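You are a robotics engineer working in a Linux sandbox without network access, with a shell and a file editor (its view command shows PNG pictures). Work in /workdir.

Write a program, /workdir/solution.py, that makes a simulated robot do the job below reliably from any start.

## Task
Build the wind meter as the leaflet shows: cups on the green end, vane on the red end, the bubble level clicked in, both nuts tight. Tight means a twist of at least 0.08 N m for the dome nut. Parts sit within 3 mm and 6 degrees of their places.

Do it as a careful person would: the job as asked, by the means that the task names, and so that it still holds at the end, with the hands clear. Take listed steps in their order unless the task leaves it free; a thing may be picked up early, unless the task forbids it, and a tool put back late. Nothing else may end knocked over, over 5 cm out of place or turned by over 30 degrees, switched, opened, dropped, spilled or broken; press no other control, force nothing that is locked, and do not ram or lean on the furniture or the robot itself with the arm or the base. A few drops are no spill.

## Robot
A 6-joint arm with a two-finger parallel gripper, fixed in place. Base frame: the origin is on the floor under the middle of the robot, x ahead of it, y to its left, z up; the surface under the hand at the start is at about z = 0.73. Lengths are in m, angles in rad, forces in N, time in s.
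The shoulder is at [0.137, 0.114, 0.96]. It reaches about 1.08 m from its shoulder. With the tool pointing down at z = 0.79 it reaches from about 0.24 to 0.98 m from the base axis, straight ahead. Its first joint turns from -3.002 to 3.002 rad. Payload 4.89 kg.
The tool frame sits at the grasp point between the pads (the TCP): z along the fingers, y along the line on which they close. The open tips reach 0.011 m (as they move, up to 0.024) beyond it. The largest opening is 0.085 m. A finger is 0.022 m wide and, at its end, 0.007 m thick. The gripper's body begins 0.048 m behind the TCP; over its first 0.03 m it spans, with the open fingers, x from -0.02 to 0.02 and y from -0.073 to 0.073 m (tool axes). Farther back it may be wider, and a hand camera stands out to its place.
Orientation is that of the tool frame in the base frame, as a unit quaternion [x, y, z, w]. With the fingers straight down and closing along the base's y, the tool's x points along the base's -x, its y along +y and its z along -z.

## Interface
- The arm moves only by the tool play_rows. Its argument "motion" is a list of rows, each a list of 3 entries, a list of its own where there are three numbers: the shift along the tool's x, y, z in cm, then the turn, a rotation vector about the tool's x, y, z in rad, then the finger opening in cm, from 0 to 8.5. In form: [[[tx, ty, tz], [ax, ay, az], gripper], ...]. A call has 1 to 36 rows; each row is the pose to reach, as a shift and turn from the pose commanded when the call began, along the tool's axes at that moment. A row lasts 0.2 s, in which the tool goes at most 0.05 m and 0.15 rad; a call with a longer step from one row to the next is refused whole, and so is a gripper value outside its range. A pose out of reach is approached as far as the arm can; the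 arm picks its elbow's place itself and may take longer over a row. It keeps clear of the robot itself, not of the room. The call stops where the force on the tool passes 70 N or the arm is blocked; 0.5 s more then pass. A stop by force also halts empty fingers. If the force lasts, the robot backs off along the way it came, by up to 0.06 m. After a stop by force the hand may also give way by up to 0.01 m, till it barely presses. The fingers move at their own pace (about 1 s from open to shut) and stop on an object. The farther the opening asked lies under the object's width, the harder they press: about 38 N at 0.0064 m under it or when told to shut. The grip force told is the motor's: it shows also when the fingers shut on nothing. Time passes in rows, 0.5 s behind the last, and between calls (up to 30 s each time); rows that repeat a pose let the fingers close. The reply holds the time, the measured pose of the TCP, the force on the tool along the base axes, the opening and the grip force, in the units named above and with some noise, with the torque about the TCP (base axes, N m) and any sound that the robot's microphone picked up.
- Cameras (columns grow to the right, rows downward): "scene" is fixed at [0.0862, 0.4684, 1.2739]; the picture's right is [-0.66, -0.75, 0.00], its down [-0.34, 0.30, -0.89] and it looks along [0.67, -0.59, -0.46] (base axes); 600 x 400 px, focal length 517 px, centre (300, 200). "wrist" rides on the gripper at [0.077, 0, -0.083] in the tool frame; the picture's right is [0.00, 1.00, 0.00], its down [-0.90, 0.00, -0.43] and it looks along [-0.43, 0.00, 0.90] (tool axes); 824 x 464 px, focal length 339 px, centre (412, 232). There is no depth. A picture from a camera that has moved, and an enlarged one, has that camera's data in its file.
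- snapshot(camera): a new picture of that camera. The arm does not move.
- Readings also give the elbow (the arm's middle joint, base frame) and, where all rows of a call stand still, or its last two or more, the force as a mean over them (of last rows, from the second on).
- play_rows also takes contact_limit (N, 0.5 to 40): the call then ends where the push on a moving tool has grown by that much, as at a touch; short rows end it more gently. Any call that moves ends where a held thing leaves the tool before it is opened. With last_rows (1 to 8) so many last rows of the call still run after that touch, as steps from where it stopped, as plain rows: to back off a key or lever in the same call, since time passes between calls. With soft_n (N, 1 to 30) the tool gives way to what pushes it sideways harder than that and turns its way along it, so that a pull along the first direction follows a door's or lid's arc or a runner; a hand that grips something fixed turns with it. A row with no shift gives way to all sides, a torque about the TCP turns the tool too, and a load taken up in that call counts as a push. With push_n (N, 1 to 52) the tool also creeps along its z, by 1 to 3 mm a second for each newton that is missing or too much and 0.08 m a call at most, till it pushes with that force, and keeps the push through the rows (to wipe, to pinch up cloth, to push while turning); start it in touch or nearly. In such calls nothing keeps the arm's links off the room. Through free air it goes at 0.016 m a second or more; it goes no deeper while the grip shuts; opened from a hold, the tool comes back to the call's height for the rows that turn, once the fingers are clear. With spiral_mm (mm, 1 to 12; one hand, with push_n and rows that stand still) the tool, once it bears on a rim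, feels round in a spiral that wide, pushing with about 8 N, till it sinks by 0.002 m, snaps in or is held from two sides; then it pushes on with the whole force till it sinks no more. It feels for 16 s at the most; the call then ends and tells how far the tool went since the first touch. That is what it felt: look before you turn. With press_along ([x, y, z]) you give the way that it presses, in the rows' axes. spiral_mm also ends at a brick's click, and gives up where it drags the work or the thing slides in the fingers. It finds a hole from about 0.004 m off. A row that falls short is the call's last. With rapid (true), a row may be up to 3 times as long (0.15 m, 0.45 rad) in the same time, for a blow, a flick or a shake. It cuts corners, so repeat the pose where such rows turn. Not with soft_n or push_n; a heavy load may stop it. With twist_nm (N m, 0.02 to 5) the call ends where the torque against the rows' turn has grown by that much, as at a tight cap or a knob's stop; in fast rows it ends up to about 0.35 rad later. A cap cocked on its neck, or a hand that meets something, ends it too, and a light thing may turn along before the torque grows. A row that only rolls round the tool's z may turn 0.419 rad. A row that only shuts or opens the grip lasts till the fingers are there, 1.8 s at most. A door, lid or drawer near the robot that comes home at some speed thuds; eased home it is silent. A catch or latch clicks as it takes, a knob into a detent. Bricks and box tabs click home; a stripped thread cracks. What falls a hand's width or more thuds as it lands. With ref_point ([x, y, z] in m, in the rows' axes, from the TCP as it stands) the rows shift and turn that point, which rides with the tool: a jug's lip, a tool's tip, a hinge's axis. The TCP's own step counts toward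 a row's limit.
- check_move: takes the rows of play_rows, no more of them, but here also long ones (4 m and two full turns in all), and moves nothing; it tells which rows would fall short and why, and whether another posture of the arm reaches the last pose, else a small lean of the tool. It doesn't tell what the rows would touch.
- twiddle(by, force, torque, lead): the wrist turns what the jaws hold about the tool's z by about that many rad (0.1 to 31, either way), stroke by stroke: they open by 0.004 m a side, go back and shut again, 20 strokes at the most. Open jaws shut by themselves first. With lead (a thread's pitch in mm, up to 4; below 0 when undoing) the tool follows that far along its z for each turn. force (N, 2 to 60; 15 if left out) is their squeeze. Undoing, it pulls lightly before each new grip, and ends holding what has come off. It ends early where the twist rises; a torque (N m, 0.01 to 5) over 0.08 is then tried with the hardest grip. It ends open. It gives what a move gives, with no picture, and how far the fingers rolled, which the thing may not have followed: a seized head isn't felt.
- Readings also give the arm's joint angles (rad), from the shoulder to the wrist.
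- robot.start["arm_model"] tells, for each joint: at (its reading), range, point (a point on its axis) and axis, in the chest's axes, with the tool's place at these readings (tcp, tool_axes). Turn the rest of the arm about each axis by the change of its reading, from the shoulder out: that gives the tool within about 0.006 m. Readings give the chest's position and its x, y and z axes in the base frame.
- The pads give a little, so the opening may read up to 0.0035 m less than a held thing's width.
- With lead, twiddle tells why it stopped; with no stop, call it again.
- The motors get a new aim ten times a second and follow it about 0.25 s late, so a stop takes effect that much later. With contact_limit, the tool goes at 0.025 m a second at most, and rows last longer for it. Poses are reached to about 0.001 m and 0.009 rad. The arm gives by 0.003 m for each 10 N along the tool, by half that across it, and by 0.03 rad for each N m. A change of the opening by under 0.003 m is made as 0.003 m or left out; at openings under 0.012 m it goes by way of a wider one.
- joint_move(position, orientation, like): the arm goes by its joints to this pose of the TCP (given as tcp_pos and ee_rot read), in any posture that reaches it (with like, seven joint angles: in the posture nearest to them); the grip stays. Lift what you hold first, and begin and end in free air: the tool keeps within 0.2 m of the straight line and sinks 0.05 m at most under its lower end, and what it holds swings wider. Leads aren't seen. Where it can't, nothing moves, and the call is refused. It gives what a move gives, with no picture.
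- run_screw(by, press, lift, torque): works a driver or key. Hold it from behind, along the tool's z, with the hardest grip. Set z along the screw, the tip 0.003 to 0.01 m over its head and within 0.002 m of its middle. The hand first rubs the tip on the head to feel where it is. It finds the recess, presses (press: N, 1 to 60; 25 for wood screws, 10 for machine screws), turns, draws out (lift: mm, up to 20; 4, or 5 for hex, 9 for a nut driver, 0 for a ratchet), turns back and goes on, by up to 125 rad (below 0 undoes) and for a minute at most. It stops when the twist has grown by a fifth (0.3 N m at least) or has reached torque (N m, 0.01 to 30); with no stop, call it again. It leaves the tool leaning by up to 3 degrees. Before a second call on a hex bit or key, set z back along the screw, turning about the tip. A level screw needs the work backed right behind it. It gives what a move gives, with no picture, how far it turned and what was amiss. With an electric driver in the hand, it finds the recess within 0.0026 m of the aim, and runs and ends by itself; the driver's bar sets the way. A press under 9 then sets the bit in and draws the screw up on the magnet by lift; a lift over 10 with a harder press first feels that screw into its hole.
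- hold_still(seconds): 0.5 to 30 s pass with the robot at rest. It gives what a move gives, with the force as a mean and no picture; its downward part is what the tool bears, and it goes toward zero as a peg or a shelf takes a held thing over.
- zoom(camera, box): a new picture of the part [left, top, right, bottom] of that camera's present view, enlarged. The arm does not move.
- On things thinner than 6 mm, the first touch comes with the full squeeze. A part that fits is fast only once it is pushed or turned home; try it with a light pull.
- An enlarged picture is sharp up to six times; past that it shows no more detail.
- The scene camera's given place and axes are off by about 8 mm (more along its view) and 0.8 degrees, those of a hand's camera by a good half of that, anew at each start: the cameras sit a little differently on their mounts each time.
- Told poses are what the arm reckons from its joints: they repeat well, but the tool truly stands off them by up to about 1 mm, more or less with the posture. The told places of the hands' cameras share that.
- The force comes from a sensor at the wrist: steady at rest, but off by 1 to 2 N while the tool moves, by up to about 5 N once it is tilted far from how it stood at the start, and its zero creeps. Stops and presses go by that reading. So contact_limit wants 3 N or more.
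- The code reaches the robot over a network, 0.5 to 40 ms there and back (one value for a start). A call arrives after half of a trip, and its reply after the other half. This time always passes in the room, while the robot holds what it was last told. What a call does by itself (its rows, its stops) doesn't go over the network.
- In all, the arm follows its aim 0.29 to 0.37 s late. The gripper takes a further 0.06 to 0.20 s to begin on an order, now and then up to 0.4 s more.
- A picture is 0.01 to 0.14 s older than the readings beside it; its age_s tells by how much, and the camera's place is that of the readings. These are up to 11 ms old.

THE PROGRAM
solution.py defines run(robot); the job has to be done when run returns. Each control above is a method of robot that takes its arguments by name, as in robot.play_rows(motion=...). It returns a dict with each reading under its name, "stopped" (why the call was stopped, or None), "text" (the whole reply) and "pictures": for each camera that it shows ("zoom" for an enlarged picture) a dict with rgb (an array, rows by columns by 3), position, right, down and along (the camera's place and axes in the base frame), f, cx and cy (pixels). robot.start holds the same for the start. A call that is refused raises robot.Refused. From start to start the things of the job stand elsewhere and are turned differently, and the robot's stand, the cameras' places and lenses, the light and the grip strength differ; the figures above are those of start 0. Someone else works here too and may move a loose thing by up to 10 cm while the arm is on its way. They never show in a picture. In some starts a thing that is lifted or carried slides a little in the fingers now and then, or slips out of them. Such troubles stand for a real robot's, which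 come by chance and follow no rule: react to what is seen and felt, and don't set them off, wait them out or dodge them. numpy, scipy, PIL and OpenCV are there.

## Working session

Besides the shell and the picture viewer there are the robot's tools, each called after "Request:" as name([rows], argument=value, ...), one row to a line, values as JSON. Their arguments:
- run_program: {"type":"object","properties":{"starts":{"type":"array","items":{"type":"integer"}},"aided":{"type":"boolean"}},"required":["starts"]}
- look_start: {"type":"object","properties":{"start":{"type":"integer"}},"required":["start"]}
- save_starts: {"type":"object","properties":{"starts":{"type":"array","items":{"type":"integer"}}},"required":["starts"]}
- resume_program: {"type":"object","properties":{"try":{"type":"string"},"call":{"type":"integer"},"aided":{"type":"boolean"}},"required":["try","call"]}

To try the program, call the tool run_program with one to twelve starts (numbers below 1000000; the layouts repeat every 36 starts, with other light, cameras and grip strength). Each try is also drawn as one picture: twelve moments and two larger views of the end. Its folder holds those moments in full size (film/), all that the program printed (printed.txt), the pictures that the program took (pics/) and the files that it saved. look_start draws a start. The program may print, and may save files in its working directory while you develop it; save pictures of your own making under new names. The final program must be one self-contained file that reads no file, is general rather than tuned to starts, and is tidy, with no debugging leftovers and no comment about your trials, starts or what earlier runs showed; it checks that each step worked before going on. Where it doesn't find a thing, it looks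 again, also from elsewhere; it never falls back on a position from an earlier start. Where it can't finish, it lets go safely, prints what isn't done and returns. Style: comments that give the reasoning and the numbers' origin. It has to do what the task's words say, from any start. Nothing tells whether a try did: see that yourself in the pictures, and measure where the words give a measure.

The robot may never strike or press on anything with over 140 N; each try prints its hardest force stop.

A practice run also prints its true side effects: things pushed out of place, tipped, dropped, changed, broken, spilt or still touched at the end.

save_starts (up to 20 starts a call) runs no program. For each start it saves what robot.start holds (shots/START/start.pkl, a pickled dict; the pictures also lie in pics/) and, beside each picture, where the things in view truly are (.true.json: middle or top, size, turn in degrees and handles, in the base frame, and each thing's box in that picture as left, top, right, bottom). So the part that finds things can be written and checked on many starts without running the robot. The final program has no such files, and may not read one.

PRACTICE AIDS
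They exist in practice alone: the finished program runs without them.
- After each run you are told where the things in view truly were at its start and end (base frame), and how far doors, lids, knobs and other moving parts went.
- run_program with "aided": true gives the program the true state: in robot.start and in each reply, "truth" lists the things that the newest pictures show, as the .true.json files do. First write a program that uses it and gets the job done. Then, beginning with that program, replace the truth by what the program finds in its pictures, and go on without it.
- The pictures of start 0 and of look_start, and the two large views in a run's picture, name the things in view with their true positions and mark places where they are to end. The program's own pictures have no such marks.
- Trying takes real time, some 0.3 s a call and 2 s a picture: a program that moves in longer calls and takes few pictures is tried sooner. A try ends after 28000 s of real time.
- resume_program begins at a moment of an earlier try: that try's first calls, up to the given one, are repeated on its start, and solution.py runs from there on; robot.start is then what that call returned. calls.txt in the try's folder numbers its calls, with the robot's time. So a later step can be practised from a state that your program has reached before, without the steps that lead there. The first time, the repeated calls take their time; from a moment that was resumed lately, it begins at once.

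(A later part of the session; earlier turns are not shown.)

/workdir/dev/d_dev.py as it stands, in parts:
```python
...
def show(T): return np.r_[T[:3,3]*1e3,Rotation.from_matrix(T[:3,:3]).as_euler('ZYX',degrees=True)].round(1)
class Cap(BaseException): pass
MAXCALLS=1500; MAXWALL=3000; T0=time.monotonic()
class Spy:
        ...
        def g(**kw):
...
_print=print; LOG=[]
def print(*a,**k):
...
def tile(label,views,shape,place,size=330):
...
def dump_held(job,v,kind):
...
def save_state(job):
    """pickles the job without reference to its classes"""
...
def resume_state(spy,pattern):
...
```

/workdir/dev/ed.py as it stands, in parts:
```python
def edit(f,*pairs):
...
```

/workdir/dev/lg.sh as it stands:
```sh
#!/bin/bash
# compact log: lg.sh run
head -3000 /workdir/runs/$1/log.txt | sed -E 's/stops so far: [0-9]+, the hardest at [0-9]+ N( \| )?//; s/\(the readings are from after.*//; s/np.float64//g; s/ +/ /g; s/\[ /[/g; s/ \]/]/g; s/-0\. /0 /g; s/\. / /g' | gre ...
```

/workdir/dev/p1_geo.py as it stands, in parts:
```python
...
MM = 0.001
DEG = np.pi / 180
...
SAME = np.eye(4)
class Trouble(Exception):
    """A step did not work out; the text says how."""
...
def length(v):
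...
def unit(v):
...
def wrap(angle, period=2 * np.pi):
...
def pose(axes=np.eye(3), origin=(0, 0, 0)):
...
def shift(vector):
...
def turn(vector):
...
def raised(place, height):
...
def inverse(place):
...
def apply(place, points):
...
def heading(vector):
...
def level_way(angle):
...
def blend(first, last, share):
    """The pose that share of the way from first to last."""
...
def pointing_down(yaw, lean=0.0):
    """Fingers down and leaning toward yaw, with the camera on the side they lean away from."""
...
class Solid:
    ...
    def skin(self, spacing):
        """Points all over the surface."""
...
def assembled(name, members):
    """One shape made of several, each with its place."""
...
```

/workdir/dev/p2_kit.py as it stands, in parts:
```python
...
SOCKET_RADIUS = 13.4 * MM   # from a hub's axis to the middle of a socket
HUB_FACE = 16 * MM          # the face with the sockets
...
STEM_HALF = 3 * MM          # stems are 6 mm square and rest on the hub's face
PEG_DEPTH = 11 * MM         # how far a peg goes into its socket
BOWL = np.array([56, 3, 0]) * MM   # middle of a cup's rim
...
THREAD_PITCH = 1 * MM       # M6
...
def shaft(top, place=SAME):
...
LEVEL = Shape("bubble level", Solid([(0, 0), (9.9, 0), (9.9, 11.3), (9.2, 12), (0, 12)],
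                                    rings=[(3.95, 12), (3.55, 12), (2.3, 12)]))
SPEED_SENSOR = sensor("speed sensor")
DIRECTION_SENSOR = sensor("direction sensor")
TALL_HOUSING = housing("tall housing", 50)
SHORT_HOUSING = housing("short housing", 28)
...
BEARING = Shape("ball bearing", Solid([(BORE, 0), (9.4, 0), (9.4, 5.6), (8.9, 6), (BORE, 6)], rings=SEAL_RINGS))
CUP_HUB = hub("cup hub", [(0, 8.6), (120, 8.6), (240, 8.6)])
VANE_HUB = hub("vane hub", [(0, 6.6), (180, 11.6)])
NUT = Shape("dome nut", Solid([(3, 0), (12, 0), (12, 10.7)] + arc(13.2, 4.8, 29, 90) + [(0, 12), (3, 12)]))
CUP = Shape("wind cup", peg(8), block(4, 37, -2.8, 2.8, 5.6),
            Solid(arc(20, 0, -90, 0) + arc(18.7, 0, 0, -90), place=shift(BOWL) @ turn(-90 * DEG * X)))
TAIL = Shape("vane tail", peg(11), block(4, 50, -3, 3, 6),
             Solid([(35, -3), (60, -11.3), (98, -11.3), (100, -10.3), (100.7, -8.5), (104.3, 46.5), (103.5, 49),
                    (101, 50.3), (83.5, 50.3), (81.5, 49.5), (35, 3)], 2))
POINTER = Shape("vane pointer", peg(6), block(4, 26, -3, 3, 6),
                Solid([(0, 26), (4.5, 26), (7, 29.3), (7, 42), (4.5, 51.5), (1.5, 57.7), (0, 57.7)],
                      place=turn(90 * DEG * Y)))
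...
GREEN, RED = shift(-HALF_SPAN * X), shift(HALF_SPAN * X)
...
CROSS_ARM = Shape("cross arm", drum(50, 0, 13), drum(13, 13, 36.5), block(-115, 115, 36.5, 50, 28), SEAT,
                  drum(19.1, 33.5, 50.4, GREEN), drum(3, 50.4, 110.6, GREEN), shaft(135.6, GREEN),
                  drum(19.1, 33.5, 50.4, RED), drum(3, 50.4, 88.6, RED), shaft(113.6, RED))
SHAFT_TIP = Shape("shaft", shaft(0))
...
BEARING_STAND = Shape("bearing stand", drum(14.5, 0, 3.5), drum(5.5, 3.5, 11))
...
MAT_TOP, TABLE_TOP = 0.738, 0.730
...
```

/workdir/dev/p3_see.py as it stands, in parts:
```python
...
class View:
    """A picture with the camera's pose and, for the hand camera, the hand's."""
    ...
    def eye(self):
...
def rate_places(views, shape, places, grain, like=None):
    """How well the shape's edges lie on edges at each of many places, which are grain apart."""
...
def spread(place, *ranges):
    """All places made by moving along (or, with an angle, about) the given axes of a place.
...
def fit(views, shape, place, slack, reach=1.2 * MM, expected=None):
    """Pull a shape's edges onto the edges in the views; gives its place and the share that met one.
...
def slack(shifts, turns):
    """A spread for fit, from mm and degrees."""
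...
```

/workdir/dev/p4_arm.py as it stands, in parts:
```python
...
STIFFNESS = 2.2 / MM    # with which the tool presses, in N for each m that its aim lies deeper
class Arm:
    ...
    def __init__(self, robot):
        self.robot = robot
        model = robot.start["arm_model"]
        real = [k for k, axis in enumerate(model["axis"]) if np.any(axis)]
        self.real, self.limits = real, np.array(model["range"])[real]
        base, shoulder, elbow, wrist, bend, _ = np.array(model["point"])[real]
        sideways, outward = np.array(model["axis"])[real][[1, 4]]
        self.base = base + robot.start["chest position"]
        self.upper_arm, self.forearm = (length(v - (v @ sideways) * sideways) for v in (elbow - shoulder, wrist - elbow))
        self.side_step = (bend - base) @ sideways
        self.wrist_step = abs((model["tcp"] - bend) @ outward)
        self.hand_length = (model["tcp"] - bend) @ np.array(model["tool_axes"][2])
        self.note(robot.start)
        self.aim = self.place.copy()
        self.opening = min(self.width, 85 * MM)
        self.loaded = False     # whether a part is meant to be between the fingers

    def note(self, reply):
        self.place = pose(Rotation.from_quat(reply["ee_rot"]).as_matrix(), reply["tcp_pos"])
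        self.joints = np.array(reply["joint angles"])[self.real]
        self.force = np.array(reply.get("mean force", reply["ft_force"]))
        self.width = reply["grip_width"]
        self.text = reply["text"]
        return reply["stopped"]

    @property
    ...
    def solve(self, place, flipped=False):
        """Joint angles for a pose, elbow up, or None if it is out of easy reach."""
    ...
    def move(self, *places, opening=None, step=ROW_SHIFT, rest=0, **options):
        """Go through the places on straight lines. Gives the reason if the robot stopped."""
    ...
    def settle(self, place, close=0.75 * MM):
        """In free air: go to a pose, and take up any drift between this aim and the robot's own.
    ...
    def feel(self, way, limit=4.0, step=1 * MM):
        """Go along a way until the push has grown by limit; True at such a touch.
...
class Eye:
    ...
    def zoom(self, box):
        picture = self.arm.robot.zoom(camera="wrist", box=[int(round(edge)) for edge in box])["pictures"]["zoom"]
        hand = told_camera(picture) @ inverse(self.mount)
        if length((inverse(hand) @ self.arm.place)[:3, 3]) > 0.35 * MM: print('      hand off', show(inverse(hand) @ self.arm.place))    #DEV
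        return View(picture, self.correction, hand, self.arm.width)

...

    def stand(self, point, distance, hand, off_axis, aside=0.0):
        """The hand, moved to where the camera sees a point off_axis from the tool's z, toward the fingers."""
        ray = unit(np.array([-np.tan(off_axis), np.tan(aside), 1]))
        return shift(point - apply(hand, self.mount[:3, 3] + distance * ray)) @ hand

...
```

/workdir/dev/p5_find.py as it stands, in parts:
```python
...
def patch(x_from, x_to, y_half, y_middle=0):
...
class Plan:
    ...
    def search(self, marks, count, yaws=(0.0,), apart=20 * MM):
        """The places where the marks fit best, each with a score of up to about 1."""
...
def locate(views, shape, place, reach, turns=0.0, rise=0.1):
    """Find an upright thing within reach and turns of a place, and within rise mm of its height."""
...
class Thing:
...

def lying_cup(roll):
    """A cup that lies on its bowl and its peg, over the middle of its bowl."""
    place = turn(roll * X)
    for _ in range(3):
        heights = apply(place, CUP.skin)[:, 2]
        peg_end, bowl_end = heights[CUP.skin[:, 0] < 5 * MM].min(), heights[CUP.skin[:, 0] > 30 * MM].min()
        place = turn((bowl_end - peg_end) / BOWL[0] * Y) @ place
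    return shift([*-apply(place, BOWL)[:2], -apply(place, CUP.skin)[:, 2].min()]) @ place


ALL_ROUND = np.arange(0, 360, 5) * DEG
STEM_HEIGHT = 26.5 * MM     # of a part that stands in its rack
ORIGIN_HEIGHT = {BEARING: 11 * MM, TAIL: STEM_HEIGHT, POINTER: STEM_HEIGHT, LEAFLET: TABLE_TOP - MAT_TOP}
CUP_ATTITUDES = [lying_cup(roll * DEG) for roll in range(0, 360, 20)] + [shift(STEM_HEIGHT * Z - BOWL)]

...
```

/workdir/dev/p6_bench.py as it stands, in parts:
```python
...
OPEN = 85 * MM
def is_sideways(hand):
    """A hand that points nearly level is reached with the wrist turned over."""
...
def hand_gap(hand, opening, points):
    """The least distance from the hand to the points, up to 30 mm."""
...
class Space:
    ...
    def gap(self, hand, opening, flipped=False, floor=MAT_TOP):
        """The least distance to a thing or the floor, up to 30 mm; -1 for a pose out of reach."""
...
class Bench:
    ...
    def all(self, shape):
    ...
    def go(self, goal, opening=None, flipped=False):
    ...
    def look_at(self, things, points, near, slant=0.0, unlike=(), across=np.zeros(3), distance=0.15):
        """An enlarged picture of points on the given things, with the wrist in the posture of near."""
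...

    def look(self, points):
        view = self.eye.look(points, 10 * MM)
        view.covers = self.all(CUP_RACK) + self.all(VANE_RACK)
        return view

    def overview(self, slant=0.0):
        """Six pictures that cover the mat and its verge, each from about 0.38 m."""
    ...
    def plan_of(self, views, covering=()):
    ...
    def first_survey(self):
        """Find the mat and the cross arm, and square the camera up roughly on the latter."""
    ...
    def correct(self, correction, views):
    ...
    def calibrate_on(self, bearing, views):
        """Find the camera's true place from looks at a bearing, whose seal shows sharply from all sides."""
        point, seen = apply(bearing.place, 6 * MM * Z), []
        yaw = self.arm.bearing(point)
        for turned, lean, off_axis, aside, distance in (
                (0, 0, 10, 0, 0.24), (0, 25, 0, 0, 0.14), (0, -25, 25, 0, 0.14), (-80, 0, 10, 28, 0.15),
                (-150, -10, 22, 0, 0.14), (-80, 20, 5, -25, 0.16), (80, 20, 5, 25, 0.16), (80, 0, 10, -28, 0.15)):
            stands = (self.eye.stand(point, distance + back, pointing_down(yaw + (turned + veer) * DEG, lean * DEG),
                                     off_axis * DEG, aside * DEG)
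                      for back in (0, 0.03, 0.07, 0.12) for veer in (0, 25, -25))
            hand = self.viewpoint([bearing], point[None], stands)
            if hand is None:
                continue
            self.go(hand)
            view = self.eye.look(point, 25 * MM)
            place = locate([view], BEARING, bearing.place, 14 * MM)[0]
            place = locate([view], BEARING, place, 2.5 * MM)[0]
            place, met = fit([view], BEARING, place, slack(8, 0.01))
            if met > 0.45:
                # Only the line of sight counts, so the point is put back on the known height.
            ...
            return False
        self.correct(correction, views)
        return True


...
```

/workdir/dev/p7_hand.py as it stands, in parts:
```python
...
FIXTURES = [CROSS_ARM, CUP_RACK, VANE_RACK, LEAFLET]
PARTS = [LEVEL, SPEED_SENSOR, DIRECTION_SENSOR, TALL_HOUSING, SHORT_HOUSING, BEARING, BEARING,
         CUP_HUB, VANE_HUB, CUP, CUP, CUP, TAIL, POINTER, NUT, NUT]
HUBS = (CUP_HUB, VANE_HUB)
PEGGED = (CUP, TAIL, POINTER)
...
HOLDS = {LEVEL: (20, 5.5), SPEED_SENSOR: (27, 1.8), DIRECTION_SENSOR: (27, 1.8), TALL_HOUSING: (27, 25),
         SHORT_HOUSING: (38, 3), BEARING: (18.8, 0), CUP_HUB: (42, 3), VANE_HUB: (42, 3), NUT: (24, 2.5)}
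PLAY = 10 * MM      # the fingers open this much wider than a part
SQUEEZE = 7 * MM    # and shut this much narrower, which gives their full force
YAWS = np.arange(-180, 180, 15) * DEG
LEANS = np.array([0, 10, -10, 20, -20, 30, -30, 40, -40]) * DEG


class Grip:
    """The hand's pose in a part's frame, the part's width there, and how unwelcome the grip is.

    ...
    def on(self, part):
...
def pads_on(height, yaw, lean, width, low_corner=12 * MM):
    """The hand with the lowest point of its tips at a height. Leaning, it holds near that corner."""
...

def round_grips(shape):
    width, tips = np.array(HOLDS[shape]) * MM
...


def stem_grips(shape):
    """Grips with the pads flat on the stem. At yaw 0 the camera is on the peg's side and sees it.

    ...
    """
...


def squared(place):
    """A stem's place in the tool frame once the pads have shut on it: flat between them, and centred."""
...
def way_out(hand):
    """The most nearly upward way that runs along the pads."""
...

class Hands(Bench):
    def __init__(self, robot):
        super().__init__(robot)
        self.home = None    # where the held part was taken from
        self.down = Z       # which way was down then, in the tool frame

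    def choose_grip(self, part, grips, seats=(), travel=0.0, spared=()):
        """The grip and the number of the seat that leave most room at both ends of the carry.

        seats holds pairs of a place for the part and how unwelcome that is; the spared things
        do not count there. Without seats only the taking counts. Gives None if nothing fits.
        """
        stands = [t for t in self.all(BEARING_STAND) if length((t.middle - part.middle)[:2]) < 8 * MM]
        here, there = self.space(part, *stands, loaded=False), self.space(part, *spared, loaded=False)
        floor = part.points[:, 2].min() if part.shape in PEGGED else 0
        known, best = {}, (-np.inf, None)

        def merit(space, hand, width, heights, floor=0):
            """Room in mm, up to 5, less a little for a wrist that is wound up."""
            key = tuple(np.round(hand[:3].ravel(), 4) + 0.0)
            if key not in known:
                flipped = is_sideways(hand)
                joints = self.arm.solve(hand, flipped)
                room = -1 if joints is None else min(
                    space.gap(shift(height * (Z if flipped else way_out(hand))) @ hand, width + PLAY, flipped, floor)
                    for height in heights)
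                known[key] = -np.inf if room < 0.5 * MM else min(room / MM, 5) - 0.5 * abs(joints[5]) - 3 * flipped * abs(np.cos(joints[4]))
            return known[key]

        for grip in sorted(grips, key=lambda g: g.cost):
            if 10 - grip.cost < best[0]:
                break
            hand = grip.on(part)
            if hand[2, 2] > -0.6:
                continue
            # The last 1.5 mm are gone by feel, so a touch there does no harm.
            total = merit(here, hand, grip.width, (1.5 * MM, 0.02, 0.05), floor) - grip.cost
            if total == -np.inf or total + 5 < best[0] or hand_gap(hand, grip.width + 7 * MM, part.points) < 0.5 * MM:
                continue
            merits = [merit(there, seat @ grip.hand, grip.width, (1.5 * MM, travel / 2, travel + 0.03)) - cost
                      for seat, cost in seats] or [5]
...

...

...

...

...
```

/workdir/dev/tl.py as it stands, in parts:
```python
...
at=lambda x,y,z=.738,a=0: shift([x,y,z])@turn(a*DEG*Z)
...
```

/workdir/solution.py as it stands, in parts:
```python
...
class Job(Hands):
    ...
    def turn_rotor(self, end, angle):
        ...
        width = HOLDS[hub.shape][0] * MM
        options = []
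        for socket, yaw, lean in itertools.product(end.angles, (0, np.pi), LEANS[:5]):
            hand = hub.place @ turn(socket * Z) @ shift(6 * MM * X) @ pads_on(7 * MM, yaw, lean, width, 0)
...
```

Request:
resume_program(try="017_start8", call=157)

```text
start 8: the program ran to its end; ended at 380 s after 55 calls; force stops 0; side effects: none; picture: runs/021_start8/film.png
truly, at the start (base frame, m): cross arm on its foot middle [0.835, -0.056, 0.806], turned -99.0 degrees; speed sensor middle [0.967, -0.015, 0.742], turned 33.0 degrees; tall housing middle [0.671, 0.004, 0.763], turned 28.0 degrees; ball bearing middle [0.703, 0.105, 0.752], turned -90.0 degrees; cup hub middle [0.646, 0.219, 0.749], turned -26.0 degrees; wind cup middle [0.874, 0.279, 0.744], turned -40.0 degrees; wind cup middle [0.85, 0.176, 0.764], turned 90.0 degrees; wind cup middle [0.76, 0.15, 0.752], turned 100.0 degrees; direction sensor middle [0.689, -0.099, 0.742], turned -100.0 degrees; short housing middle [0.956, -0.348, 0.752], turned 55.0 degrees; ball bearing middle [0.703, -0.255, 0.752], turned -90.0 degrees; vane hub middle [0.64, -0.174, 0.749], turned -133.0 degrees; vane tail middle [0.806, -0.34, 0.783], turned -90.0 degrees; vane pointer middle [0.881, -0.317, 0.761], turned -90.0 degrees; dome nut middle [0.685, 0.157, 0.747], turned -120.0 degrees; dome nut middle [0.642, -0.065, 0.747], turned 158.0 degrees
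truly, at the end (base frame, m): cross arm on its foot middle [0.835, -0.056, 0.806], turned -99.0 degrees; tall housing middle [0.854, 0.058, 0.815], turned 42.0 degrees; ball bearing middle [0.703, 0.105, 0.752], turned -90.0 degrees; cup hub middle [0.646, 0.219, 0.749], turned -26.0 degrees; wind cup middle [0.874, 0.279, 0.744], turned -40.0 degrees; wind cup middle [0.85, 0.176, 0.764], turned 90.0 degrees; wind cup middle [0.76, 0.15, 0.752], turned 100.0 degrees; short housing middle [0.817, -0.169, 0.804], turned 70.0 degrees; ball bearing middle [0.703, -0.255, 0.752], turned -90.0 degrees; vane hub middle [0.64, -0.174, 0.749], turned -133.0 degrees; vane tail middle [0.806, -0.34, 0.783], turned -90.0 degrees; vane pointer middle [0.881, -0.317, 0.761], turned -90.0 degrees; dome nut middle [0.685, 0.157, 0.747], turned -120.0 degrees; dome nut middle [0.642, -0.065, 0.747], turned 158.0 degrees; bubble level middle [0.835, -0.056, 0.796], turned 39.0 degrees; green kit board middle [0.798, -0.075, 0.734], turned -90.0 degrees
```

```bash
cd /workdir/dev; ./lg.sh 021_start8
```

```text
resumed ((9.999999999998899e-05), '/workdir/runs/017_start8/state_157.pkl')
yaw 90 arm [-0.1 0.6 0.3 -0.1 0 0.2]
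zoom None tcp-aim None cam-aim [-0.1 -0.6 0.7 -0.1 0.1 0.2] 0.052
dict_keys(['stopped', 'text', '4.12 times; it has an f, cx and cy of its own', 'pictures']) dict_keys(['position', 'right', 'down', 'along', 'f', 'cx', 'cy', 'age_s', 'rgb']) 4.12 times; it has an f, cx and cy of its own
zoom None tcp-aim None cam-aim [-0.1 -0.6 0.7 -0.1 0.1 0.2] 0.049
hold 323.1 tcp-aim [-0.1 0.5 0.1 -0.1 0 0.2]
hold 324.1 tcp-aim [-0.1 0.5 0.2 -0.1 0 0.2]
hold 325.1 tcp-aim [-0.1 0.5 0.2 -0.1 0 0.2]
rows 326.1 tcp-aim [-0.1 0.5 0.2 -0.1 0 0.2]
rows 327.2 tcp-aim [-0.1 0.5 0.2 -0.1 0 0.2]
rows 328.3 tcp-aim [-0.1 0.5 0.2 -0.1 0 0.2]
zoom None tcp-aim None cam-aim [-0.1 -0.7 0.5 -0.1 0.1 0.2] 0.052
step 0 [-0.4 0.5 0.2 -0.1 0 0.2]
step 1 [-0.7 0.5 0.2 -0.1 0 0.2]
step 2 [0.1 0.2 0.1 -0.1 0 0.2]
step 3 [-0.2 0.2 0.1 -0.1 0 0.2]
step 4 [-0.6 0.2 0.1 -0.1 0 0.2]
step 5 [0.2 0.5 0 -0.1 0 0.2]
step 6 [-0.2 0.5 0 -0.1 0 0.2]
step 7 [-0.5 0.5 0 -0.1 0 0.2]
yaw -90 arm [-0.1 -0.4 0.3 -0.2 0 0.2]
zoom None tcp-aim None cam-aim [0.7 -0.4 0.3 -0.2 0.1 0.1] 0.026
zoom None tcp-aim None cam-aim [0.7 -0.4 0.3 -0.2 0.1 0.1] 0.023
hold 346.6 tcp-aim [-0.1 -0.4 0.2 -0.3 0 0.2]
hold 347.6 tcp-aim [-0.1 -0.4 0.2 -0.3 0 0.2]
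hold 348.6 tcp-aim [-0.1 -0.4 0.2 -0.3 0 0.2]
rows 349.7 tcp-aim [-0.1 -0.4 0.2 -0.3 0 0.2]
rows 350.8 tcp-aim [-0.1 -0.4 0.2 -0.3 0 0.2]
rows 351.9 tcp-aim [-0.1 -0.4 0.2 -0.3 0 0.2]
zoom None tcp-aim None cam-aim [0.7 -0.4 0.3 -0.2 0.1 0.1] 0.05
step 0 [-0.4 -0.4 0.2 -0.3 0 0.2]
step 1 [0.2 -0.2 0.1 -0.3 0 0.2]
step 2 [-0.1 -0.2 0 -0.3 0 0.2]
step 3 [-0.4 -0.3 0.1 -0.3 0 0.2]
step 4 [-0.1 0.3 0.1 -0.3 0 0.2]
step 5 [-0.4 0.3 0.1 -0.3 0 0.2]
step 6 [-0.3 -0.6 0.1 -0.3 0 0.2]
step 7 [0.6 -0.2 0.1 -0.3 0 0.2]
yaw 0 arm [0.3 -0.5 0.4 0 -0.1 0.1]
zoom None tcp-aim None cam-aim [0.1 -0.4 0 0.1 -0.1 0.1] 0.04
zoom None tcp-aim None cam-aim [0.1 -0.4 0.1 0.1 -0.1 0.1] 0.037
hold 366.0 tcp-aim [0.3 -0.4 0.4 0.1 -0.1 0.1]
hold 367.0 tcp-aim [0.3 -0.4 0.4 0.1 -0.1 0.1]
hold 368.0 tcp-aim [0.3 -0.4 0.4 0.1 -0.1 0.1]
rows 369.1 tcp-aim [0.3 -0.4 0.4 0.1 -0.1 0.1]
rows 370.2 tcp-aim [0.3 -0.4 0.4 0.1 -0.1 0.1]
rows 371.3 tcp-aim [0.3 -0.4 0.4 0.1 -0.1 0.1]
zoom None tcp-aim None cam-aim [0.1 -0.3 0.1 0.1 -0.1 0.1] 0.03
step 0 [0 -0.4 0.4 0.1 -0.1 0.1]
step 1 [-0.3 -0.4 0.4 0.1 -0.1 0.1]
step 2 [0.3 0 0.2 0.1 -0.1 0.1]
step 3 [0 0 0.3 0.1 -0.1 0.1]
step 4 [-0.3 0 0.3 0.1 -0.1 0.1]
step 5 [0.3 0.3 0.2 0.1 -0.1 0.1]
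step 6 [0 0.3 0.3 0.1 -0.1 0.1]
step 7 [-0.3 0.3 0.3 0.1 -0.1 0.1]
```

```bash
cd /workdir/dev; for s in 0 8 17; do ./lg.sh 017_start$s 130 | sed -n '/^## 0/,/^## 1 /p' | grep -vE 'seen|took|grip|bias|tip 0'; done; ./lg.sh 017_start0 330 | grep -E -A1 'twiddle|touch|pressed' | tail -22; cat t9.py t13.py; ls ../runs | tr '\n' ' '
```

```text
## 0 call 29 t 80.3
 in hand [0.1 0.2 -0.4 0 -0.1 -0.] 19.8
 push 4.0 [0.22 -0.31 -0.88] [0 -0.41]
 push 2.8 [-0.3 -0.32 3.31] [0.3 -0.51]
 push 2.7 [-1.58 0.32 9.53] [0.5 -0.51]
 push 2.6 [0.15 0.7 13.3] [0.3 -0.61]
 push 2.5 [-3.76 1.26 18.15] [0.5 -0.61]
 push 2.4 [-1.67 1.6 21.5] [0.4 -0.61]
 [59 play_rows] heard: snap
 push 1.4 [-4.28 2.29 23.87] [0.3 -0.21]
 push 0.2 [-4.32 3.16 25.39] [0.4 -0.61]
 push -1.0 [-3.35 2.62 26.59] [0.6 -0.41]
 push -1.1 [-3.27 2.61 29.33] [0.6 -0.41]
 end [0.7 -0.5 -0.9 0 -0.4 0.] [5.05 -0.5 -1.]
## 1 call 66 t 162.8
## 0 call 29 t 80.1
 in hand [0 -0.7 0.1 0 0 -0.] 19.5
 push 3.9 [1.02 0.4 -0.07] [0.24 -0.52]
 push 2.8 [0.72 0.76 3.24] [0.44 -0.52]
 push 2.7 [-0.42 1.15 7.54] [0.64 -0.42]
 push 2.6 [-1.84 1.29 13.15] [0.64 -0.32]
 push 2.5 [-0.81 0.87 16.84] [0.54 -0.22]
 [59 play_rows] heard: snap
 push 1.7 [-5.14 1.05 19.84] [0.54 -0.02]
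 push 1.7 [-5.45 1.04 23.33] [0.54 -0.02]
 push 0.8 [-5.3 1.02 24.48] [0.44 -0.22]
 push -1.1 [-4.49 1.01 24.86] [1.04 -0.22]
 push -1.1 [-3.36 0.15 27.58] [1.04 -0.22]
 end [0.9 -0.8 -0.9 0 -0.3 -0.1] [4.14 -1.3 0.79]
## 1 call 67 t 165.3
## 0 call 29 t 80.2
 [43 play_rows] heard: thud | stopped in row 9: the held thing left the tool; the commanded pose is now the measured one
TROUBLE the part slipped out of the fingers
 again 16 of 16 [('dome nut', (0.41))]
## 0 call 55 t 150.5
 in hand [-0.8 -0.4 0.3 0 -0.1 0.1] 19.7
 push 4.8 [0.22 -0.3 -0.66] [0.08 -0.33]
 push 3.2 [0.05 -0.82 1.83] [0.18 -0.63]
 push 3.0 [-0.78 0.05 9.3] [0.28 -0.73]
 push 2.9 [-2.06 -0.73 16.29] [0.48 -0.53]
 [84 play_rows] heard: snap
 push 2.0 [-4.09 1.83 22.53] [0.18 -0.43]
 push 1.9 [-4.69 2.76 31.3] [0.18 -0.53]
 push 0.4 [-5.82 4.06 37.41] [0.18 -0.93]
 push -0.2 [-7.2 3.58 45.46] [0.58 -1.03]
 push -0.8 [-8.8 4.81 53.86] [0.38 -1.23]
 push -1.4 [-8.77 5.5 61.9] [0.78 -1.13]
 end [-0.2 0.9 -1 0 -0.1 0.2] [0.29 -2.9 0.76]
## 1 call 93 t 236.4
 touch [0.2 0.1 5.4 0 0.1 -0.1] [-0.15 -1.69 -0.43]
 pressed [0.3 0.1 5.3 0 0.1 -0.1] [-0.49 -1.08 3.72]
 [453 twiddle] fingers rolled: 17.802 | strokes: 7
 twiddled [-0.7 -0.1 3.9 -120.3 0.3 0.2] [0.16 -0.58 -0.32]
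 [455 twiddle] fingers rolled: 15.708 | strokes: 6
 twiddled [-0.5 -0.1 1.9 -120.3 -0.6 -0.] [0.5 -1.33 -0.26]
 [457 twiddle] fingers rolled: 3.962 | strokes: 4 | stopped: the twist at the wrist rose to the torque asked for
 twiddled [0.4 0.3 0.6 62.2 0.2 -0.7] [0.97 -0.37 -1.09]
clock: 917.7
exec(open('/workdir/dev/tl.py').read())
NM={CROSS_ARM:'cross arm on its foot'}
PARTS=[LEVEL,SPEED_SENSOR,DIRECTION_SENSOR,TALL_HOUSING,SHORT_HOUSING,BEARING,BEARING,CUP_HUB,VANE_HUB,CUP,CUP,CUP,TAIL,POINTER,NUT,NUT]
for s in [int(a) for a in sys.argv[1:]]:
    t0=time.time(); vs=overview(s); mat=find_mat(vs); mc=np.median(np.concatenate([v.rgb[greenish(v.rgb)] for v in vs]),0)
    plan=Plan(vs,mat,MAT_HALF+.11,mc)
    T=plan.search(MARKS[CROSS_ARM],1,ALL_ROUND)[0][1]; S=[[],[],[]]
    for v in vs:
        if v.shows(apply(T,CROSS_ARM.skin)).mean()>.35:
            P,met=locate([v],CROSS_ARM,T,20*MM,4*DEG); P,met=locate([v],CROSS_ARM,P,4*MM,2*DEG)
            for k,p in enumerate(apply(P,[(-.115,0,.05),(0,0,.05),(.115,0,.05)])):
                if met>.35 and v.shows(p): S[k].append((v,p))
    cor,res=calibrate([x for x in S if x],.5*MM); print('==',s,[len(x) for x in S],show(cor),round(res*1e3,2))
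    for v in vs: v.camera=v.told@cor
    mat=find_mat(vs); plan=Plan(vs,mat,MAT_HALF+.11,mc)
    known=take_stock(plan,[CROSS_ARM,CUP_RACK,VANE_RACK,LEAFLET],[]); cl=take_stock.claims
    known+=take_stock(plan,PARTS,known); cl+=take_stock.claims
    pickle.dump((cor,mat,[(t.shape.name,t.place) for t in known]),open(f'/tmp/k{s}.pkl','wb'))
    for sh in list(MARKS)+[CUP]:
        tr=[t for t in truth(s) if t['name']==NM.get(sh,sh.name)]; out=[]
        for th in [t for t in known if t.shape is sh]:
            d=min([length(th.middle[:2]-t['centre'][:2]) for t in tr]+[9]); out.append(f'{th.score:.2f}'+('' if d<.015 or not tr else '!!!'))
        o=[sc for sc,th in cl if th.shape is sh and th not in known]
        print(f'{sh.name[:7]}:',*out,f'({max(o+[0]):.2f})',end='|')
    print(len(known),round(time.time()-t0))
from tl import *
exec(open('d_dev.py').read().replace("LOG.append(open('log.txt','w'))","LOG.append(sys.stdout)"))
class Sp: pass
def job_of(f): return load_state('/workdir/runs/'+f,Sp())
if __name__=='__main__':
  job=job_of('017_start0/state_460.pkl'); arm=job.arm
  print(arm.limits)
  spot = arm.base + 0.62 * level_way(0.) + 0.06 * Z
  j = arm.solve(shift(spot) @ pointing_down(arm.bearing(spot))); print(j)
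  for b in (25,-25):
    k=j.copy(); k[3:]=j[3]-45*DEG,b*DEG,0; p=arm.forward(k)[0]; print(show(p),p[:3,2],arm.solve(p,b<0),k)
002_start0 003_start0 004_start0 005_start0 006_start0 007_start1 007_start12 007_start16 007_start3 007_start4 007_start5 007_start6 007_start7 007_start8 007_start9 008_start0 009_start0 010_start0 010_start16 011_start0 011_start16 012_start0 012_start8 013_start0 013_start8 014_start0 015_start0 016_start0 016_start17 017_start0 017_start17 017_start8 018_start0 019_start0 020_start8 021_start8 
```

```bash
cd /workdir/dev; cp p8_job.py old_p8.txt; cp p7_hand.py old_p7.txt; cat > /tmp/e.py <<'E'
import sys; sys.path.insert(0,'/workdir/dev')
from ed import edit
edit('p4_arm.py',
"        self.note(robot.start)\n","        self.offset = np.zeros(3)\n        self.told = \"\"      # the replies since it was last cleared, with the sounds heard\n        self.note(robot.start)\n",
'reply["tcp_pos"])\n','reply["tcp_pos"] + self.offset)\n',
'''        self.text = reply["text"]
        return reply["stopped"]
''','''        self.told += reply["text"]
        return reply["stopped"]

    def agree_with(self, hand):
        """The told places of tool and camera differ by up to 1 mm, with the posture.

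        Things are measured by the camera, so each picture's word on the hand is taken.
        """
        change = shift(hand[:3, 3] - self.place[:3, 3])
        self.offset, self.place, self.aim = apply(change, self.offset), change @ self.place, change @ self.aim
''',
("        if length((inverse(hand) @ self.arm.place)","        return View(picture"),"        self.arm.agree_with(hand)\n",
'''        self.aim = self.place.copy()
        return stopped


class Eye''','''        self.aim = self.place.copy()
        return stopped

    def twiddle(self, angle, torque):
        """Screw on what is between the fingers. Gives how far they rolled, and why they stopped."""
        reply = self.robot.twiddle(by=angle, force=15, torque=torque, lead=THREAD_PITCH / MM)
        stopped = self.note(reply)
        self.aim, self.opening = self.place.copy(), self.width
        return reply["fingers rolled"], stopped


class Eye''',
"    def stand(self, point,",'''    def centre_on_tool(self, hands):
        """Take out of the mount that part of the offsets, at these hands, which turns with the tool."""
        matrix = np.vstack([np.c_[hand[:3, :2], np.eye(3)] for hand, _ in hands])
        print("   mount", np.linalg.lstsq(matrix, np.concatenate([offset for _, offset in hands]), rcond=None)[0] / MM)    #DEV
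        self.mount[:2, 3] += np.linalg.lstsq(matrix, np.concatenate([offset for _, offset in hands]), rcond=None)[0][:2]

    def stand(self, point,''')
edit('p6_bench.py',
"point, seen = apply(bearing.place, 6 * MM * Z), []","point, seen, hands = apply(bearing.place, 6 * MM * Z), [], []",
"            view = self.eye.look(point, 25 * MM)\n","            view = self.eye.look(point, 25 * MM)\n            hands.append((view.hand, self.arm.offset))\n",
"        self.correct(correction, views)\n        return True","        self.correct(correction, views)\n        self.eye.centre_on_tool(hands)\n        return True",
"    def look(self, points):\n        view = self.eye.look(points, 10 * MM)\n",
'''    def free_spots(self, part):
        """Spots on the mat with room for a part and the fingers, the roomiest of the near ones first."""
        spots = apply(self.mat, np.insert(patch(-6, 2, 14), 2, 0, 1) * 25 * MM)
        room = cKDTree(self.space(part).points[:, :2]).query(spots[:, :2])[0] - part.shape.size / 2
        merit = np.minimum(room, 0.04) - 0.05 * length(spots - self.arm.base)
        return [spots[k] for k in np.argsort(-merit)[:5] if room[k] > 5 * MM]

    def look(self, points):
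        view = self.eye.look(points, 10 * MM)
''')
edit('p5_find.py',
("def lying_cup(roll):","ALL_ROUND ="),'''def lying(shape, roll):
    """A part with a peg as it lies on both its ends, with the middle of its bulk over the origin."""
    place, bulk = turn(roll * X), BOWL if shape is CUP else shape.middle[0] * X
    for _ in range(3):
        heights = apply(place, shape.skin)[:, 2]
        peg_end, far_end = heights[shape.skin[:, 0] < 5 * MM].min(), heights[shape.skin[:, 0] > 30 * MM].min()
        place = turn((far_end - peg_end) / BOWL[0] * Y) @ place
    return shift([*-apply(place, bulk)[:2], -apply(place, shape.skin)[:, 2].min()]) @ place


''',"lying_cup(roll * DEG)","lying(CUP, roll * DEG)")
edit('p7_hand.py',
("def round_grips(shape):","def stem_grips"),'''def round_grips(shape, leans=LEANS):
    width, tips = np.array(HOLDS[shape]) * MM
    return [Grip(pads_on(tips, yaw, lean, width), width, 6 * abs(lean)) for lean in leans for yaw in YAWS]


''',
("class Hands(Bench):",None),'''class Hands(Bench):
    def __init__(self, robot):
        super().__init__(robot)
        self.down = Z   # which way was down, in the tool frame, when the held part was taken

    def merit(self, space, hand, width, travel, floor=0.0):
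        """The room, in mm up to 5, for the open hand on its way in, less a little for an awkward wrist."""
        flipped = is_sideways(hand)
        joints = self.arm.solve(hand, flipped)
        # The last 1.5 mm are gone by feel, so a touch there does no harm.
        room = -1 if joints is None else min(
            space.gap(shift(height * (Z if flipped else way_out(hand))) @ hand, width + PLAY, flipped, floor)
            for height in (1.5 * MM, travel / 2, travel + 15 * MM))
        if room < 0.5 * MM:
            return -np.inf
        return min(room / MM, 5) - 0.5 * abs(joints[5]) - 3 * flipped * abs(np.cos(joints[4]))

    def choose_grip(self, part, grips, seats, travel, spared=()):
        """The grip and the number of the seat that leave most room at both ends of the carry, or None.

        seats holds pairs of a place for the part and how unwelcome that is. The spared things
        do not count there.
        """
        stands = [t for t in self.all(BEARING_STAND) if length((t.middle - part.middle)[:2]) < 8 * MM]
        here, there = self.space(part, *stands, loaded=False), self.space(part, *spared, loaded=False)
        floor = part.points[:, 2].min() if part.shape in PEGGED else 0
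        known, best = {}, (-np.inf, None)

        def at_seat(hand, width):
            key = tuple(np.round(hand[:3].ravel(), 4) + 0.0)
            if key not in known:
                known[key] = self.merit(there, hand, width, travel)
            return known[key]

        for grip in sorted(grips, key=lambda g: g.cost):
            if 10 - grip.cost < best[0]:
                break
            hand = grip.on(part)
            if hand[2, 2] > -0.6:
                continue
            total = self.merit(here, hand, grip.width, 30 * MM, floor) - grip.cost
            if total == -np.inf or total + 5 < best[0] or hand_gap(hand, grip.width + 7 * MM, part.points) < 0.5 * MM:
                continue
            merits = [total + at_seat(seat @ grip.hand, grip.width) - cost for seat, cost in seats]
            if max(merits, default=-np.inf) > best[0]:
                best = max(merits), (grip, int(np.argmax(merits)))
        if best[1]: print("   grip", round(best[0], 1), show(best[1][0].hand), best[1][1])    #DEV
        return best[1]

    def choose_seat(self, seats, travel, spared=()):
        """The number of the seat that leaves most room to the hand, as it holds the part."""
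        space = self.space(*spared, loaded=False)
        merits = [self.merit(space, self.hand_for(seat), self.arm.width, travel) for seat in seats]
        if max(merits) == -np.inf:
            raise Trouble(f"there is no room to put the {self.held.shape.name} in its place")
        return int(np.argmax(merits))

    def inspect(self, part, tilts=None):
        """Fix a part's place by two close looks from different sides."""
        shape, place, views = part.shape, part.place, []
        near = shift(part.middle + 70 * MM * Z) @ pointing_down(self.arm.bearing(part.middle))
        if shape in PEGGED:
            for slant in (0, 40 * DEG):
                points = np.r_[part.points + 8 * MM, part.points - 8 * MM]
                views.append(self.look_at([part], points, near, slant, views, 0.5 * slant * place[:3, 0], 0.16))
            # Only a socket holds such a part upright, and that holds it true.
            if place[2, 2] > 0.9:
                place = shift(place[:3, 3]) @ turn(heading(place[:3, 0]) * Z)
                place, met = search(views, shape, place, slack(4, tilts or [0.3, 1, 4]))
            else:
                place, met = max((search(views, shape, place @ turn(roll * X), slack(4, [12, 5, 4]))
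                                  for roll in np.array([0, -25, 25]) * DEG), key=lambda found: found[1])
        else:
            turns = 10 * DEG if shape in HUBS else 0.0
            for slant in (0, 30 * DEG):
                views.append(self.look_at([part], apply(place, shape.skin), near, slant, views))
                place, met = locate(views[-1:], shape, place, 5 * MM, turns)
                if met < 0.3:
                    break
            place, met = fit(views, shape, place, slack([3, 3, 2], [0.01, 0.01, 3 if turns else 0.01]))
        print("   seen", shape.name, round(met, 2), show(place), "moved", show(inverse(part.place) @ place)); tile("seen", views, shape, place)    #DEV
        if met < 0.4:
            raise Trouble(f"the {shape.name} is not where it was")
        part.place = place

    def take(self, part, grip):
        arm, hand, shape = self.arm, grip.on(part), part.shape
        above = shift(30 * MM * way_out(hand)) @ hand
        self.go(above, grip.width + PLAY)
        arm.move(blend(hand, above, 0.5), step=15 * MM)
        if arm.feel(hand[:3, 3] - arm.aim[:3, 3], step=2.5 * MM):
            if arm.place[2, 3] > hand[2, 3] + 2.5 * MM:
                arm.move(above)
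                raise Trouble(f"the fingers met something at the {shape.name}")
            arm.move(raised(arm.place, 1 * MM))
        arm.grip(grip.width - SQUEEZE)
        print("   took", round(arm.width * 1e3, 1), arm.force, show(inverse(hand) @ arm.place))    #DEV
        if not grip.width - 3.5 * MM < arm.width < grip.width + (1.2 if shape in PEGGED else 2.5) * MM:
            arm.grip(grip.width + PLAY)
            arm.move(above)
            raise Trouble(f"the fingers missed the {shape.name}")
        view = self.look_in_hand(shape, part.place)
        if shape in PEGGED:
            part.place = squared(inverse(view.hand) @ part.place)
        else:
            # The part still stands on its ground, so its height is sure and one look tells the rest.
            place, met = locate([view], shape, part.place, 2.5 * MM, 2 * DEG * (shape in HUBS))
            print("   gripped", round(met, 2), show(inverse(part.place) @ place)); tile("gripped", [view], shape, place)    #DEV
            part.place = inverse(view.hand) @ place
        self.things.remove(part)
        self.held, self.down, arm.loaded = part, -arm.place[2, :3], True
        dump_held(self, view, "standing")    #DEV
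        arm.move(above, step=10 * MM)

    def look_in_hand(self, shape, place):
        """A picture of a part between the fingers, or of its peg alone where that faces the camera."""
        peg_shows = shape in PEGGED and place[:3, 0] @ self.arm.place[:3, 0] < 0
        return self.look(apply(place, shape.skin[shape.skin[:, 0] < 5 * MM] if peg_shows else shape.skin))

    def check_held(self):
        """See whether the part has moved between the fingers.

        One picture tells little along its line of sight. So the part is taken to have slid
        downward and turned between the pads, and that only where it fits clearly better.
        """
        arm, part = self.arm, self.held
        if not arm.holding:
            raise Trouble(f"the {part.shape.name} is not in the hand")
        view = self.look_in_hand(part.shape, arm.place @ part.place)
        dump_held(self, view, "carried")    #DEV
        pivot = apply(part.place, -part.place[0, 3] / part.place[0, 0] * X) if part.shape in PEGGED else part.middle
        frame = shift(pivot) @ turn(np.cross(Z, self.down))
        shape, frame = assembled("held", [(part.shape, inverse(frame) @ part.place)]), view.hand @ frame
        stayed, met = fit([view], shape, frame, slack([0.03, 0.3, 0.3], [0.02, 0.2, 0.02]))
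        places = spread(stayed, (shift, Z, 6 * MM, 0.4 * MM), (turn, Y, 16 * DEG, 2 * DEG))
        moved = places[rate_places([view], shape, places, 0.4 * MM).argmax()]
        moved, better = fit([view], shape, moved, slack([0.05, 0.1, 1], [0.02, 1.5, 0.02]), 0.8 * MM)
        print("   in hand", round(met, 2), show(inverse(frame) @ stayed), round(better, 2), show(inverse(frame) @ moved), round(arm.width * 1e3, 1))    #DEV
        tile("held %.2f" % met, [view], shape, stayed)    #DEV
        if better > met + 0.2: print("   SLID"); tile("slid %.2f" % better, [view], shape, moved)    #DEV
        part.place = inverse(view.hand) @ (moved if better > met + 0.2 else stayed) @ inverse(frame) @ view.hand @ part.place

    def hand_for(self, place):
        return place @ inverse(self.held.place)

    def let_go(self, height):
        """Open the fingers and draw them away from the part, to a height over it. Gives the part."""
        arm, part = self.arm, self.held
        part.place = arm.place @ part.place
        self.things.append(part)
        self.held, arm.loaded = None, False
        arm.grip(max(arm.opening, min(arm.width + PLAY, OPEN)))
        if is_sideways(arm.aim):
            arm.move(arm.aim @ shift(-25 * MM * Z), step=10 * MM)
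        self.rise(height)
        return part

    def rise(self, height):
        """Go up. The robot halts once on the way if it takes the parting for a lost hold."""
        goal = raised(self.arm.aim, height)
        if self.arm.move(goal, step=20 * MM):
            self.arm.move(goal, step=20 * MM)

    def spare_places(self, part):
        """Ways for a part to rest at a free spot of the mat."""
        attitudes = [lying(part.shape, roll * DEG) for roll in (-90, 90)] if part.shape in PEGGED else [SAME]
        return [shift(spot) @ turn(yaw * Z) @ attitude
                for spot in self.free_spots(part) for yaw in YAWS[::2] for attitude in attitudes]

    def set_down(self, place):
        self.go(self.hand_for(raised(place, 25 * MM)))
        self.check_held()
        self.arm.move(self.hand_for(raised(place, 12 * MM)))
        self.arm.feel(-20 * MM * Z, step=1.5 * MM)
        self.let_go(45 * MM)

    def lay_nearer(self, part):
        """Take a part in whatever way there is, and lay it where any grip is open."""
        places = self.spare_places(part)
        grips = stem_grips(part.shape) if part.shape in PEGGED else round_grips(part.shape)
        choice = self.choose_grip(part, grips, [(place, 0) for place in places], 10 * MM)
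        if choice is not None:
            self.take(part, choice[0])
            self.set_down(places[choice[1]])
        return choice is not None

    def plan_pick(self, parts, grips, seats, travel, spared=()):
        """The first of the parts that can be taken to a seat, its grip and the seat's number."""
        for again in (False, True):
            for part in parts:
                if again and not self.lay_nearer(part):
                    continue
                self.inspect(part)
                choice = self.choose_grip(part, grips, seats, travel, spared)
                if choice is not None:
                    return part, *choice
        raise Trouble(f"there is no room to take the {parts[0].shape.name}")

    def lower(self, seat, stages, near):
        """Lower the held part by feel until it is near its seat; where it catches, try just beside.

        stages holds heights over the seat, each with the length of the rows that lead to it.
        """
        arm, hand = self.arm, self.hand_for(seat)
        for aside in ASIDE:
            if any(aside):
                arm.move(shift(aside) @ raised(hand, height + 2 * MM), rest=1)
            for level, step in stages:
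                way = hand[2, 3] + level - arm.aim[2, 3]
                if way < -step and arm.feel(way * Z, step=step):
                    break
            height = arm.place[2, 3] - hand[2, 3]
            print("   lowered", show(inverse(seat) @ arm.place @ self.held.place), arm.force)    #DEV
            if height < near and arm.holding:
                return
        self.rise(max(stages[0][0] - height, 0) + 20 * MM)
        raise Trouble(f"the {self.held.shape.name} does not go into its place")
''',
"LEANS = np.array([0, 10, -10, 20, -20, 30, -30, 40, -40]) * DEG\n",
'''LEANS = np.array([0, 10, -10, 20, -20, 30, -30, 40, -40]) * DEG
# Where to try next when a part catches. Bores and sockets take a miss of about 0.7 mm.
ASIDE = [np.zeros(3)] + [radius * MM * level_way((first + angle) * DEG)
                         for radius, first in ((0.8, 0), (1.4, 45), (2.0, 0)) for angle in (0, 180, 90, 270)]
''')
E
python /tmp/e.py
cat > p8_job.py <<'E'


# ----------------------------------------------------------------------------------------
# The job
# ----------------------------------------------------------------------------------------

TIGHT = 0.14    # N m; the 0.08 asked for, and room for the wrist's sensor to read high
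LEVEL_HEIGHT = 51.7 * MM


class End:
    """One end of the cross arm: its shaft, and the heights in mm at which its parts come to sit."""

    def __init__(self, offset, top, heights, sockets):
        self.offset, self.top = offset, top * MM
        self.heights = {shape: height * MM for shape, height in heights.items()}
        self.sockets = sockets      # what goes into the hub, by the socket's angle
        self.filled = {}
        self.tip = None             # where the shaft's tip is
        self.measured = False       # whether its height has been seen too
        self.parts = []

    def part(self, *shapes):
        return next((part for part in self.parts if part.shape in shapes), None)

    @property
    def rotor(self):
        """The hub and what stands in its sockets."""
        return [part for part in self.parts if part.shape in HUBS + PEGGED]

    def seat(self, shape):
        return shift(self.tip + (self.heights[shape] - self.top) * Z)


def socket_at(angle):
    """A part's place in a hub's frame."""
    return turn(angle * Z) @ shift([SOCKET_RADIUS, 0, HUB_FACE + STEM_HALF])


def about(point, angle):
    return shift(point) @ turn(angle * Z) @ shift(-point)


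class Job(Hands):
    def __init__(self, robot):
        super().__init__(robot)
        self.green = End(GREEN, 135.6, {SPEED_SENSOR: 51, TALL_HOUSING: 51, BEARING: 98, CUP_HUB: 104.4, NUT: 126.6},
                         {angle * DEG: CUP for angle in (0, 120, 240)})
        self.red = End(RED, 113.6, {DIRECTION_SENSOR: 51, SHORT_HOUSING: 51, BEARING: 76, VANE_HUB: 82.4, NUT: 104.6},
                       {np.pi: TAIL, 0.0: POINTER})
        self.ends = self.green, self.red
        self.fitted = []

    # Keeping track

    @property
    def cross_arm(self):
        return self.all(CROSS_ARM)[0]

    @property
    def north(self):
        """The way that the arrow on the cross arm points."""
        return heading(self.red.tip - self.green.tip)

    @property
    def loose(self):
        return [thing for thing in self.things if thing.shape in PARTS and thing not in self.fitted]

    @property
    def wanted(self):
        """The parts that should be lying about."""
        shapes = list(PARTS)
        for thing in self.fitted + [self.held] * bool(self.held):
            shapes.remove(thing.shape)
        return shapes

    def loose_parts(self, shape):
        """Those of a shape: lying ones first, which need a free hub, then by the room round them."""
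        found = [thing for thing in self.loose if thing.shape is shape]
        if not found:
            raise Trouble(f"the {shape.name} is not in sight")
        return sorted(found, key=lambda part: (part.place[2, 2] > 0.9, -self.space(part).tree.query(part.middle)[0]))

    def take_stock(self, views):
        plan = self.plan_of(views)
        self.things = take_stock(plan, FIXTURES, [])
        if not self.all(CROSS_ARM):
            raise Trouble("the cross arm is not in sight")
        self.things += take_stock(plan, PARTS, self.things)
        self.things += [Thing(BEARING_STAND, raised(t.place, -ORIGIN_HEIGHT[BEARING])) for t in self.all(BEARING)]
        for end in self.ends:
            end.tip = apply(self.cross_arm.place @ end.offset, end.top * Z)
        print("   stock", len(self.things), [(t.shape.name[:9], round(t.score, 2)) for t in self.things if getattr(t, "score", 1) < 0.45])    #DEV

    def find_everything(self):
        views = self.first_survey()
        self.take_stock(views)
        if not any(self.calibrate_on(bearing, views)
                   for bearing in sorted(self.all(BEARING), key=lambda thing: length(thing.middle - self.arm.base))):
            raise Trouble("the camera could not be squared up")
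        self.take_stock(views)
        if len(self.loose) < len(PARTS):
            self.survey_again(20 * DEG)

    def survey_again(self, slant=0.0):
        views = self.overview(slant)
        for found in take_stock(self.plan_of(views), FIXTURES, []):
            for known in self.all(found.shape) or [found]:
                if found.shape is CROSS_ARM:
                    # Once the housings are on, its two ends look alike.
                    place = found.place @ turn((found.place[:3, 0] @ known.place[:3, 0] < 0) * np.pi * Z)
                    if length(apply(place, CROSS_ARM.skin) - known.points).max() > 4 * MM:
                        self.move_assembly(place @ inverse(known.place))
                else:
                    self.things = [thing for thing in self.things if thing is not known] + [found]
        kept = [thing for thing in self.things if thing not in self.loose]
        plan = self.plan_of(views, [self.cross_arm] + self.fitted)
        self.things = kept + take_stock(plan, self.wanted, [t for t in kept if t.shape is not BEARING_STAND])
        print("   again", len(self.loose), "of", len(self.wanted), [(t.shape.name[:9], round(t.score, 2)) for t in self.loose if t.score < 0.45])    #DEV

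    def move_assembly(self, change):
        for thing in [self.cross_arm] + self.fitted:
            thing.place = change @ thing.place
        for end in self.ends:
            end.tip = apply(change, end.tip)

    def note_tip(self, end, tip):
        for part in end.parts:
            part.place = shift(tip - end.tip) @ part.place
        end.tip = tip
        middle = (self.green.tip + self.red.tip) / 2
        self.cross_arm.place = shift([*middle[:2], MAT_TOP]) @ turn(self.north * Z)

    def note_turn(self, end, angle):
        for part in end.rotor:
            part.place = about(end.tip, angle) @ part.place

    def note_fitted(self, part, seat, end):
        part.place = seat
        self.fitted.append(part)
        end.parts.append(part)

    def note_loose(self, part, end):
        self.fitted.remove(part)
        end.parts.remove(part)
        end.filled = {angle: other for angle, other in end.filled.items() if other is not part}

    def find_tip(self, end, near):
        """Look at a shaft's tip: twice, unless its height is known."""
        place, views = shift(end.tip), []
        points = apply(place, SHAFT_TIP.skin[SHAFT_TIP.skin[:, 2] > -9 * MM])
        for slant in (0,) if end.measured else (30 * DEG, 0):
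            views.append(self.look_at([self.cross_arm] + end.parts, points, near, slant, views, distance=0.14))
            views[-1].covers = end.rotor[:1]
            place = locate(views[-1:], SHAFT_TIP, place, 9 * MM)[0]
            place = locate(views[-1:], SHAFT_TIP, place, 2 * MM)[0]
        place, met = fit(views, SHAFT_TIP, place, slack([3, 3, 0.1 if end.measured else 2], 0.01))
        print("   tip", round(met, 2), show(place)[:3], "moved", (place[:3, 3] - end.tip) / MM); tile("tip", views, SHAFT_TIP, place)    #DEV
        if met < 0.5:
            raise Trouble("the tip of a shaft is not where it was")
        end.measured = True
        self.note_tip(end, place[:3, 3])

    def find_rotor(self, end, near):
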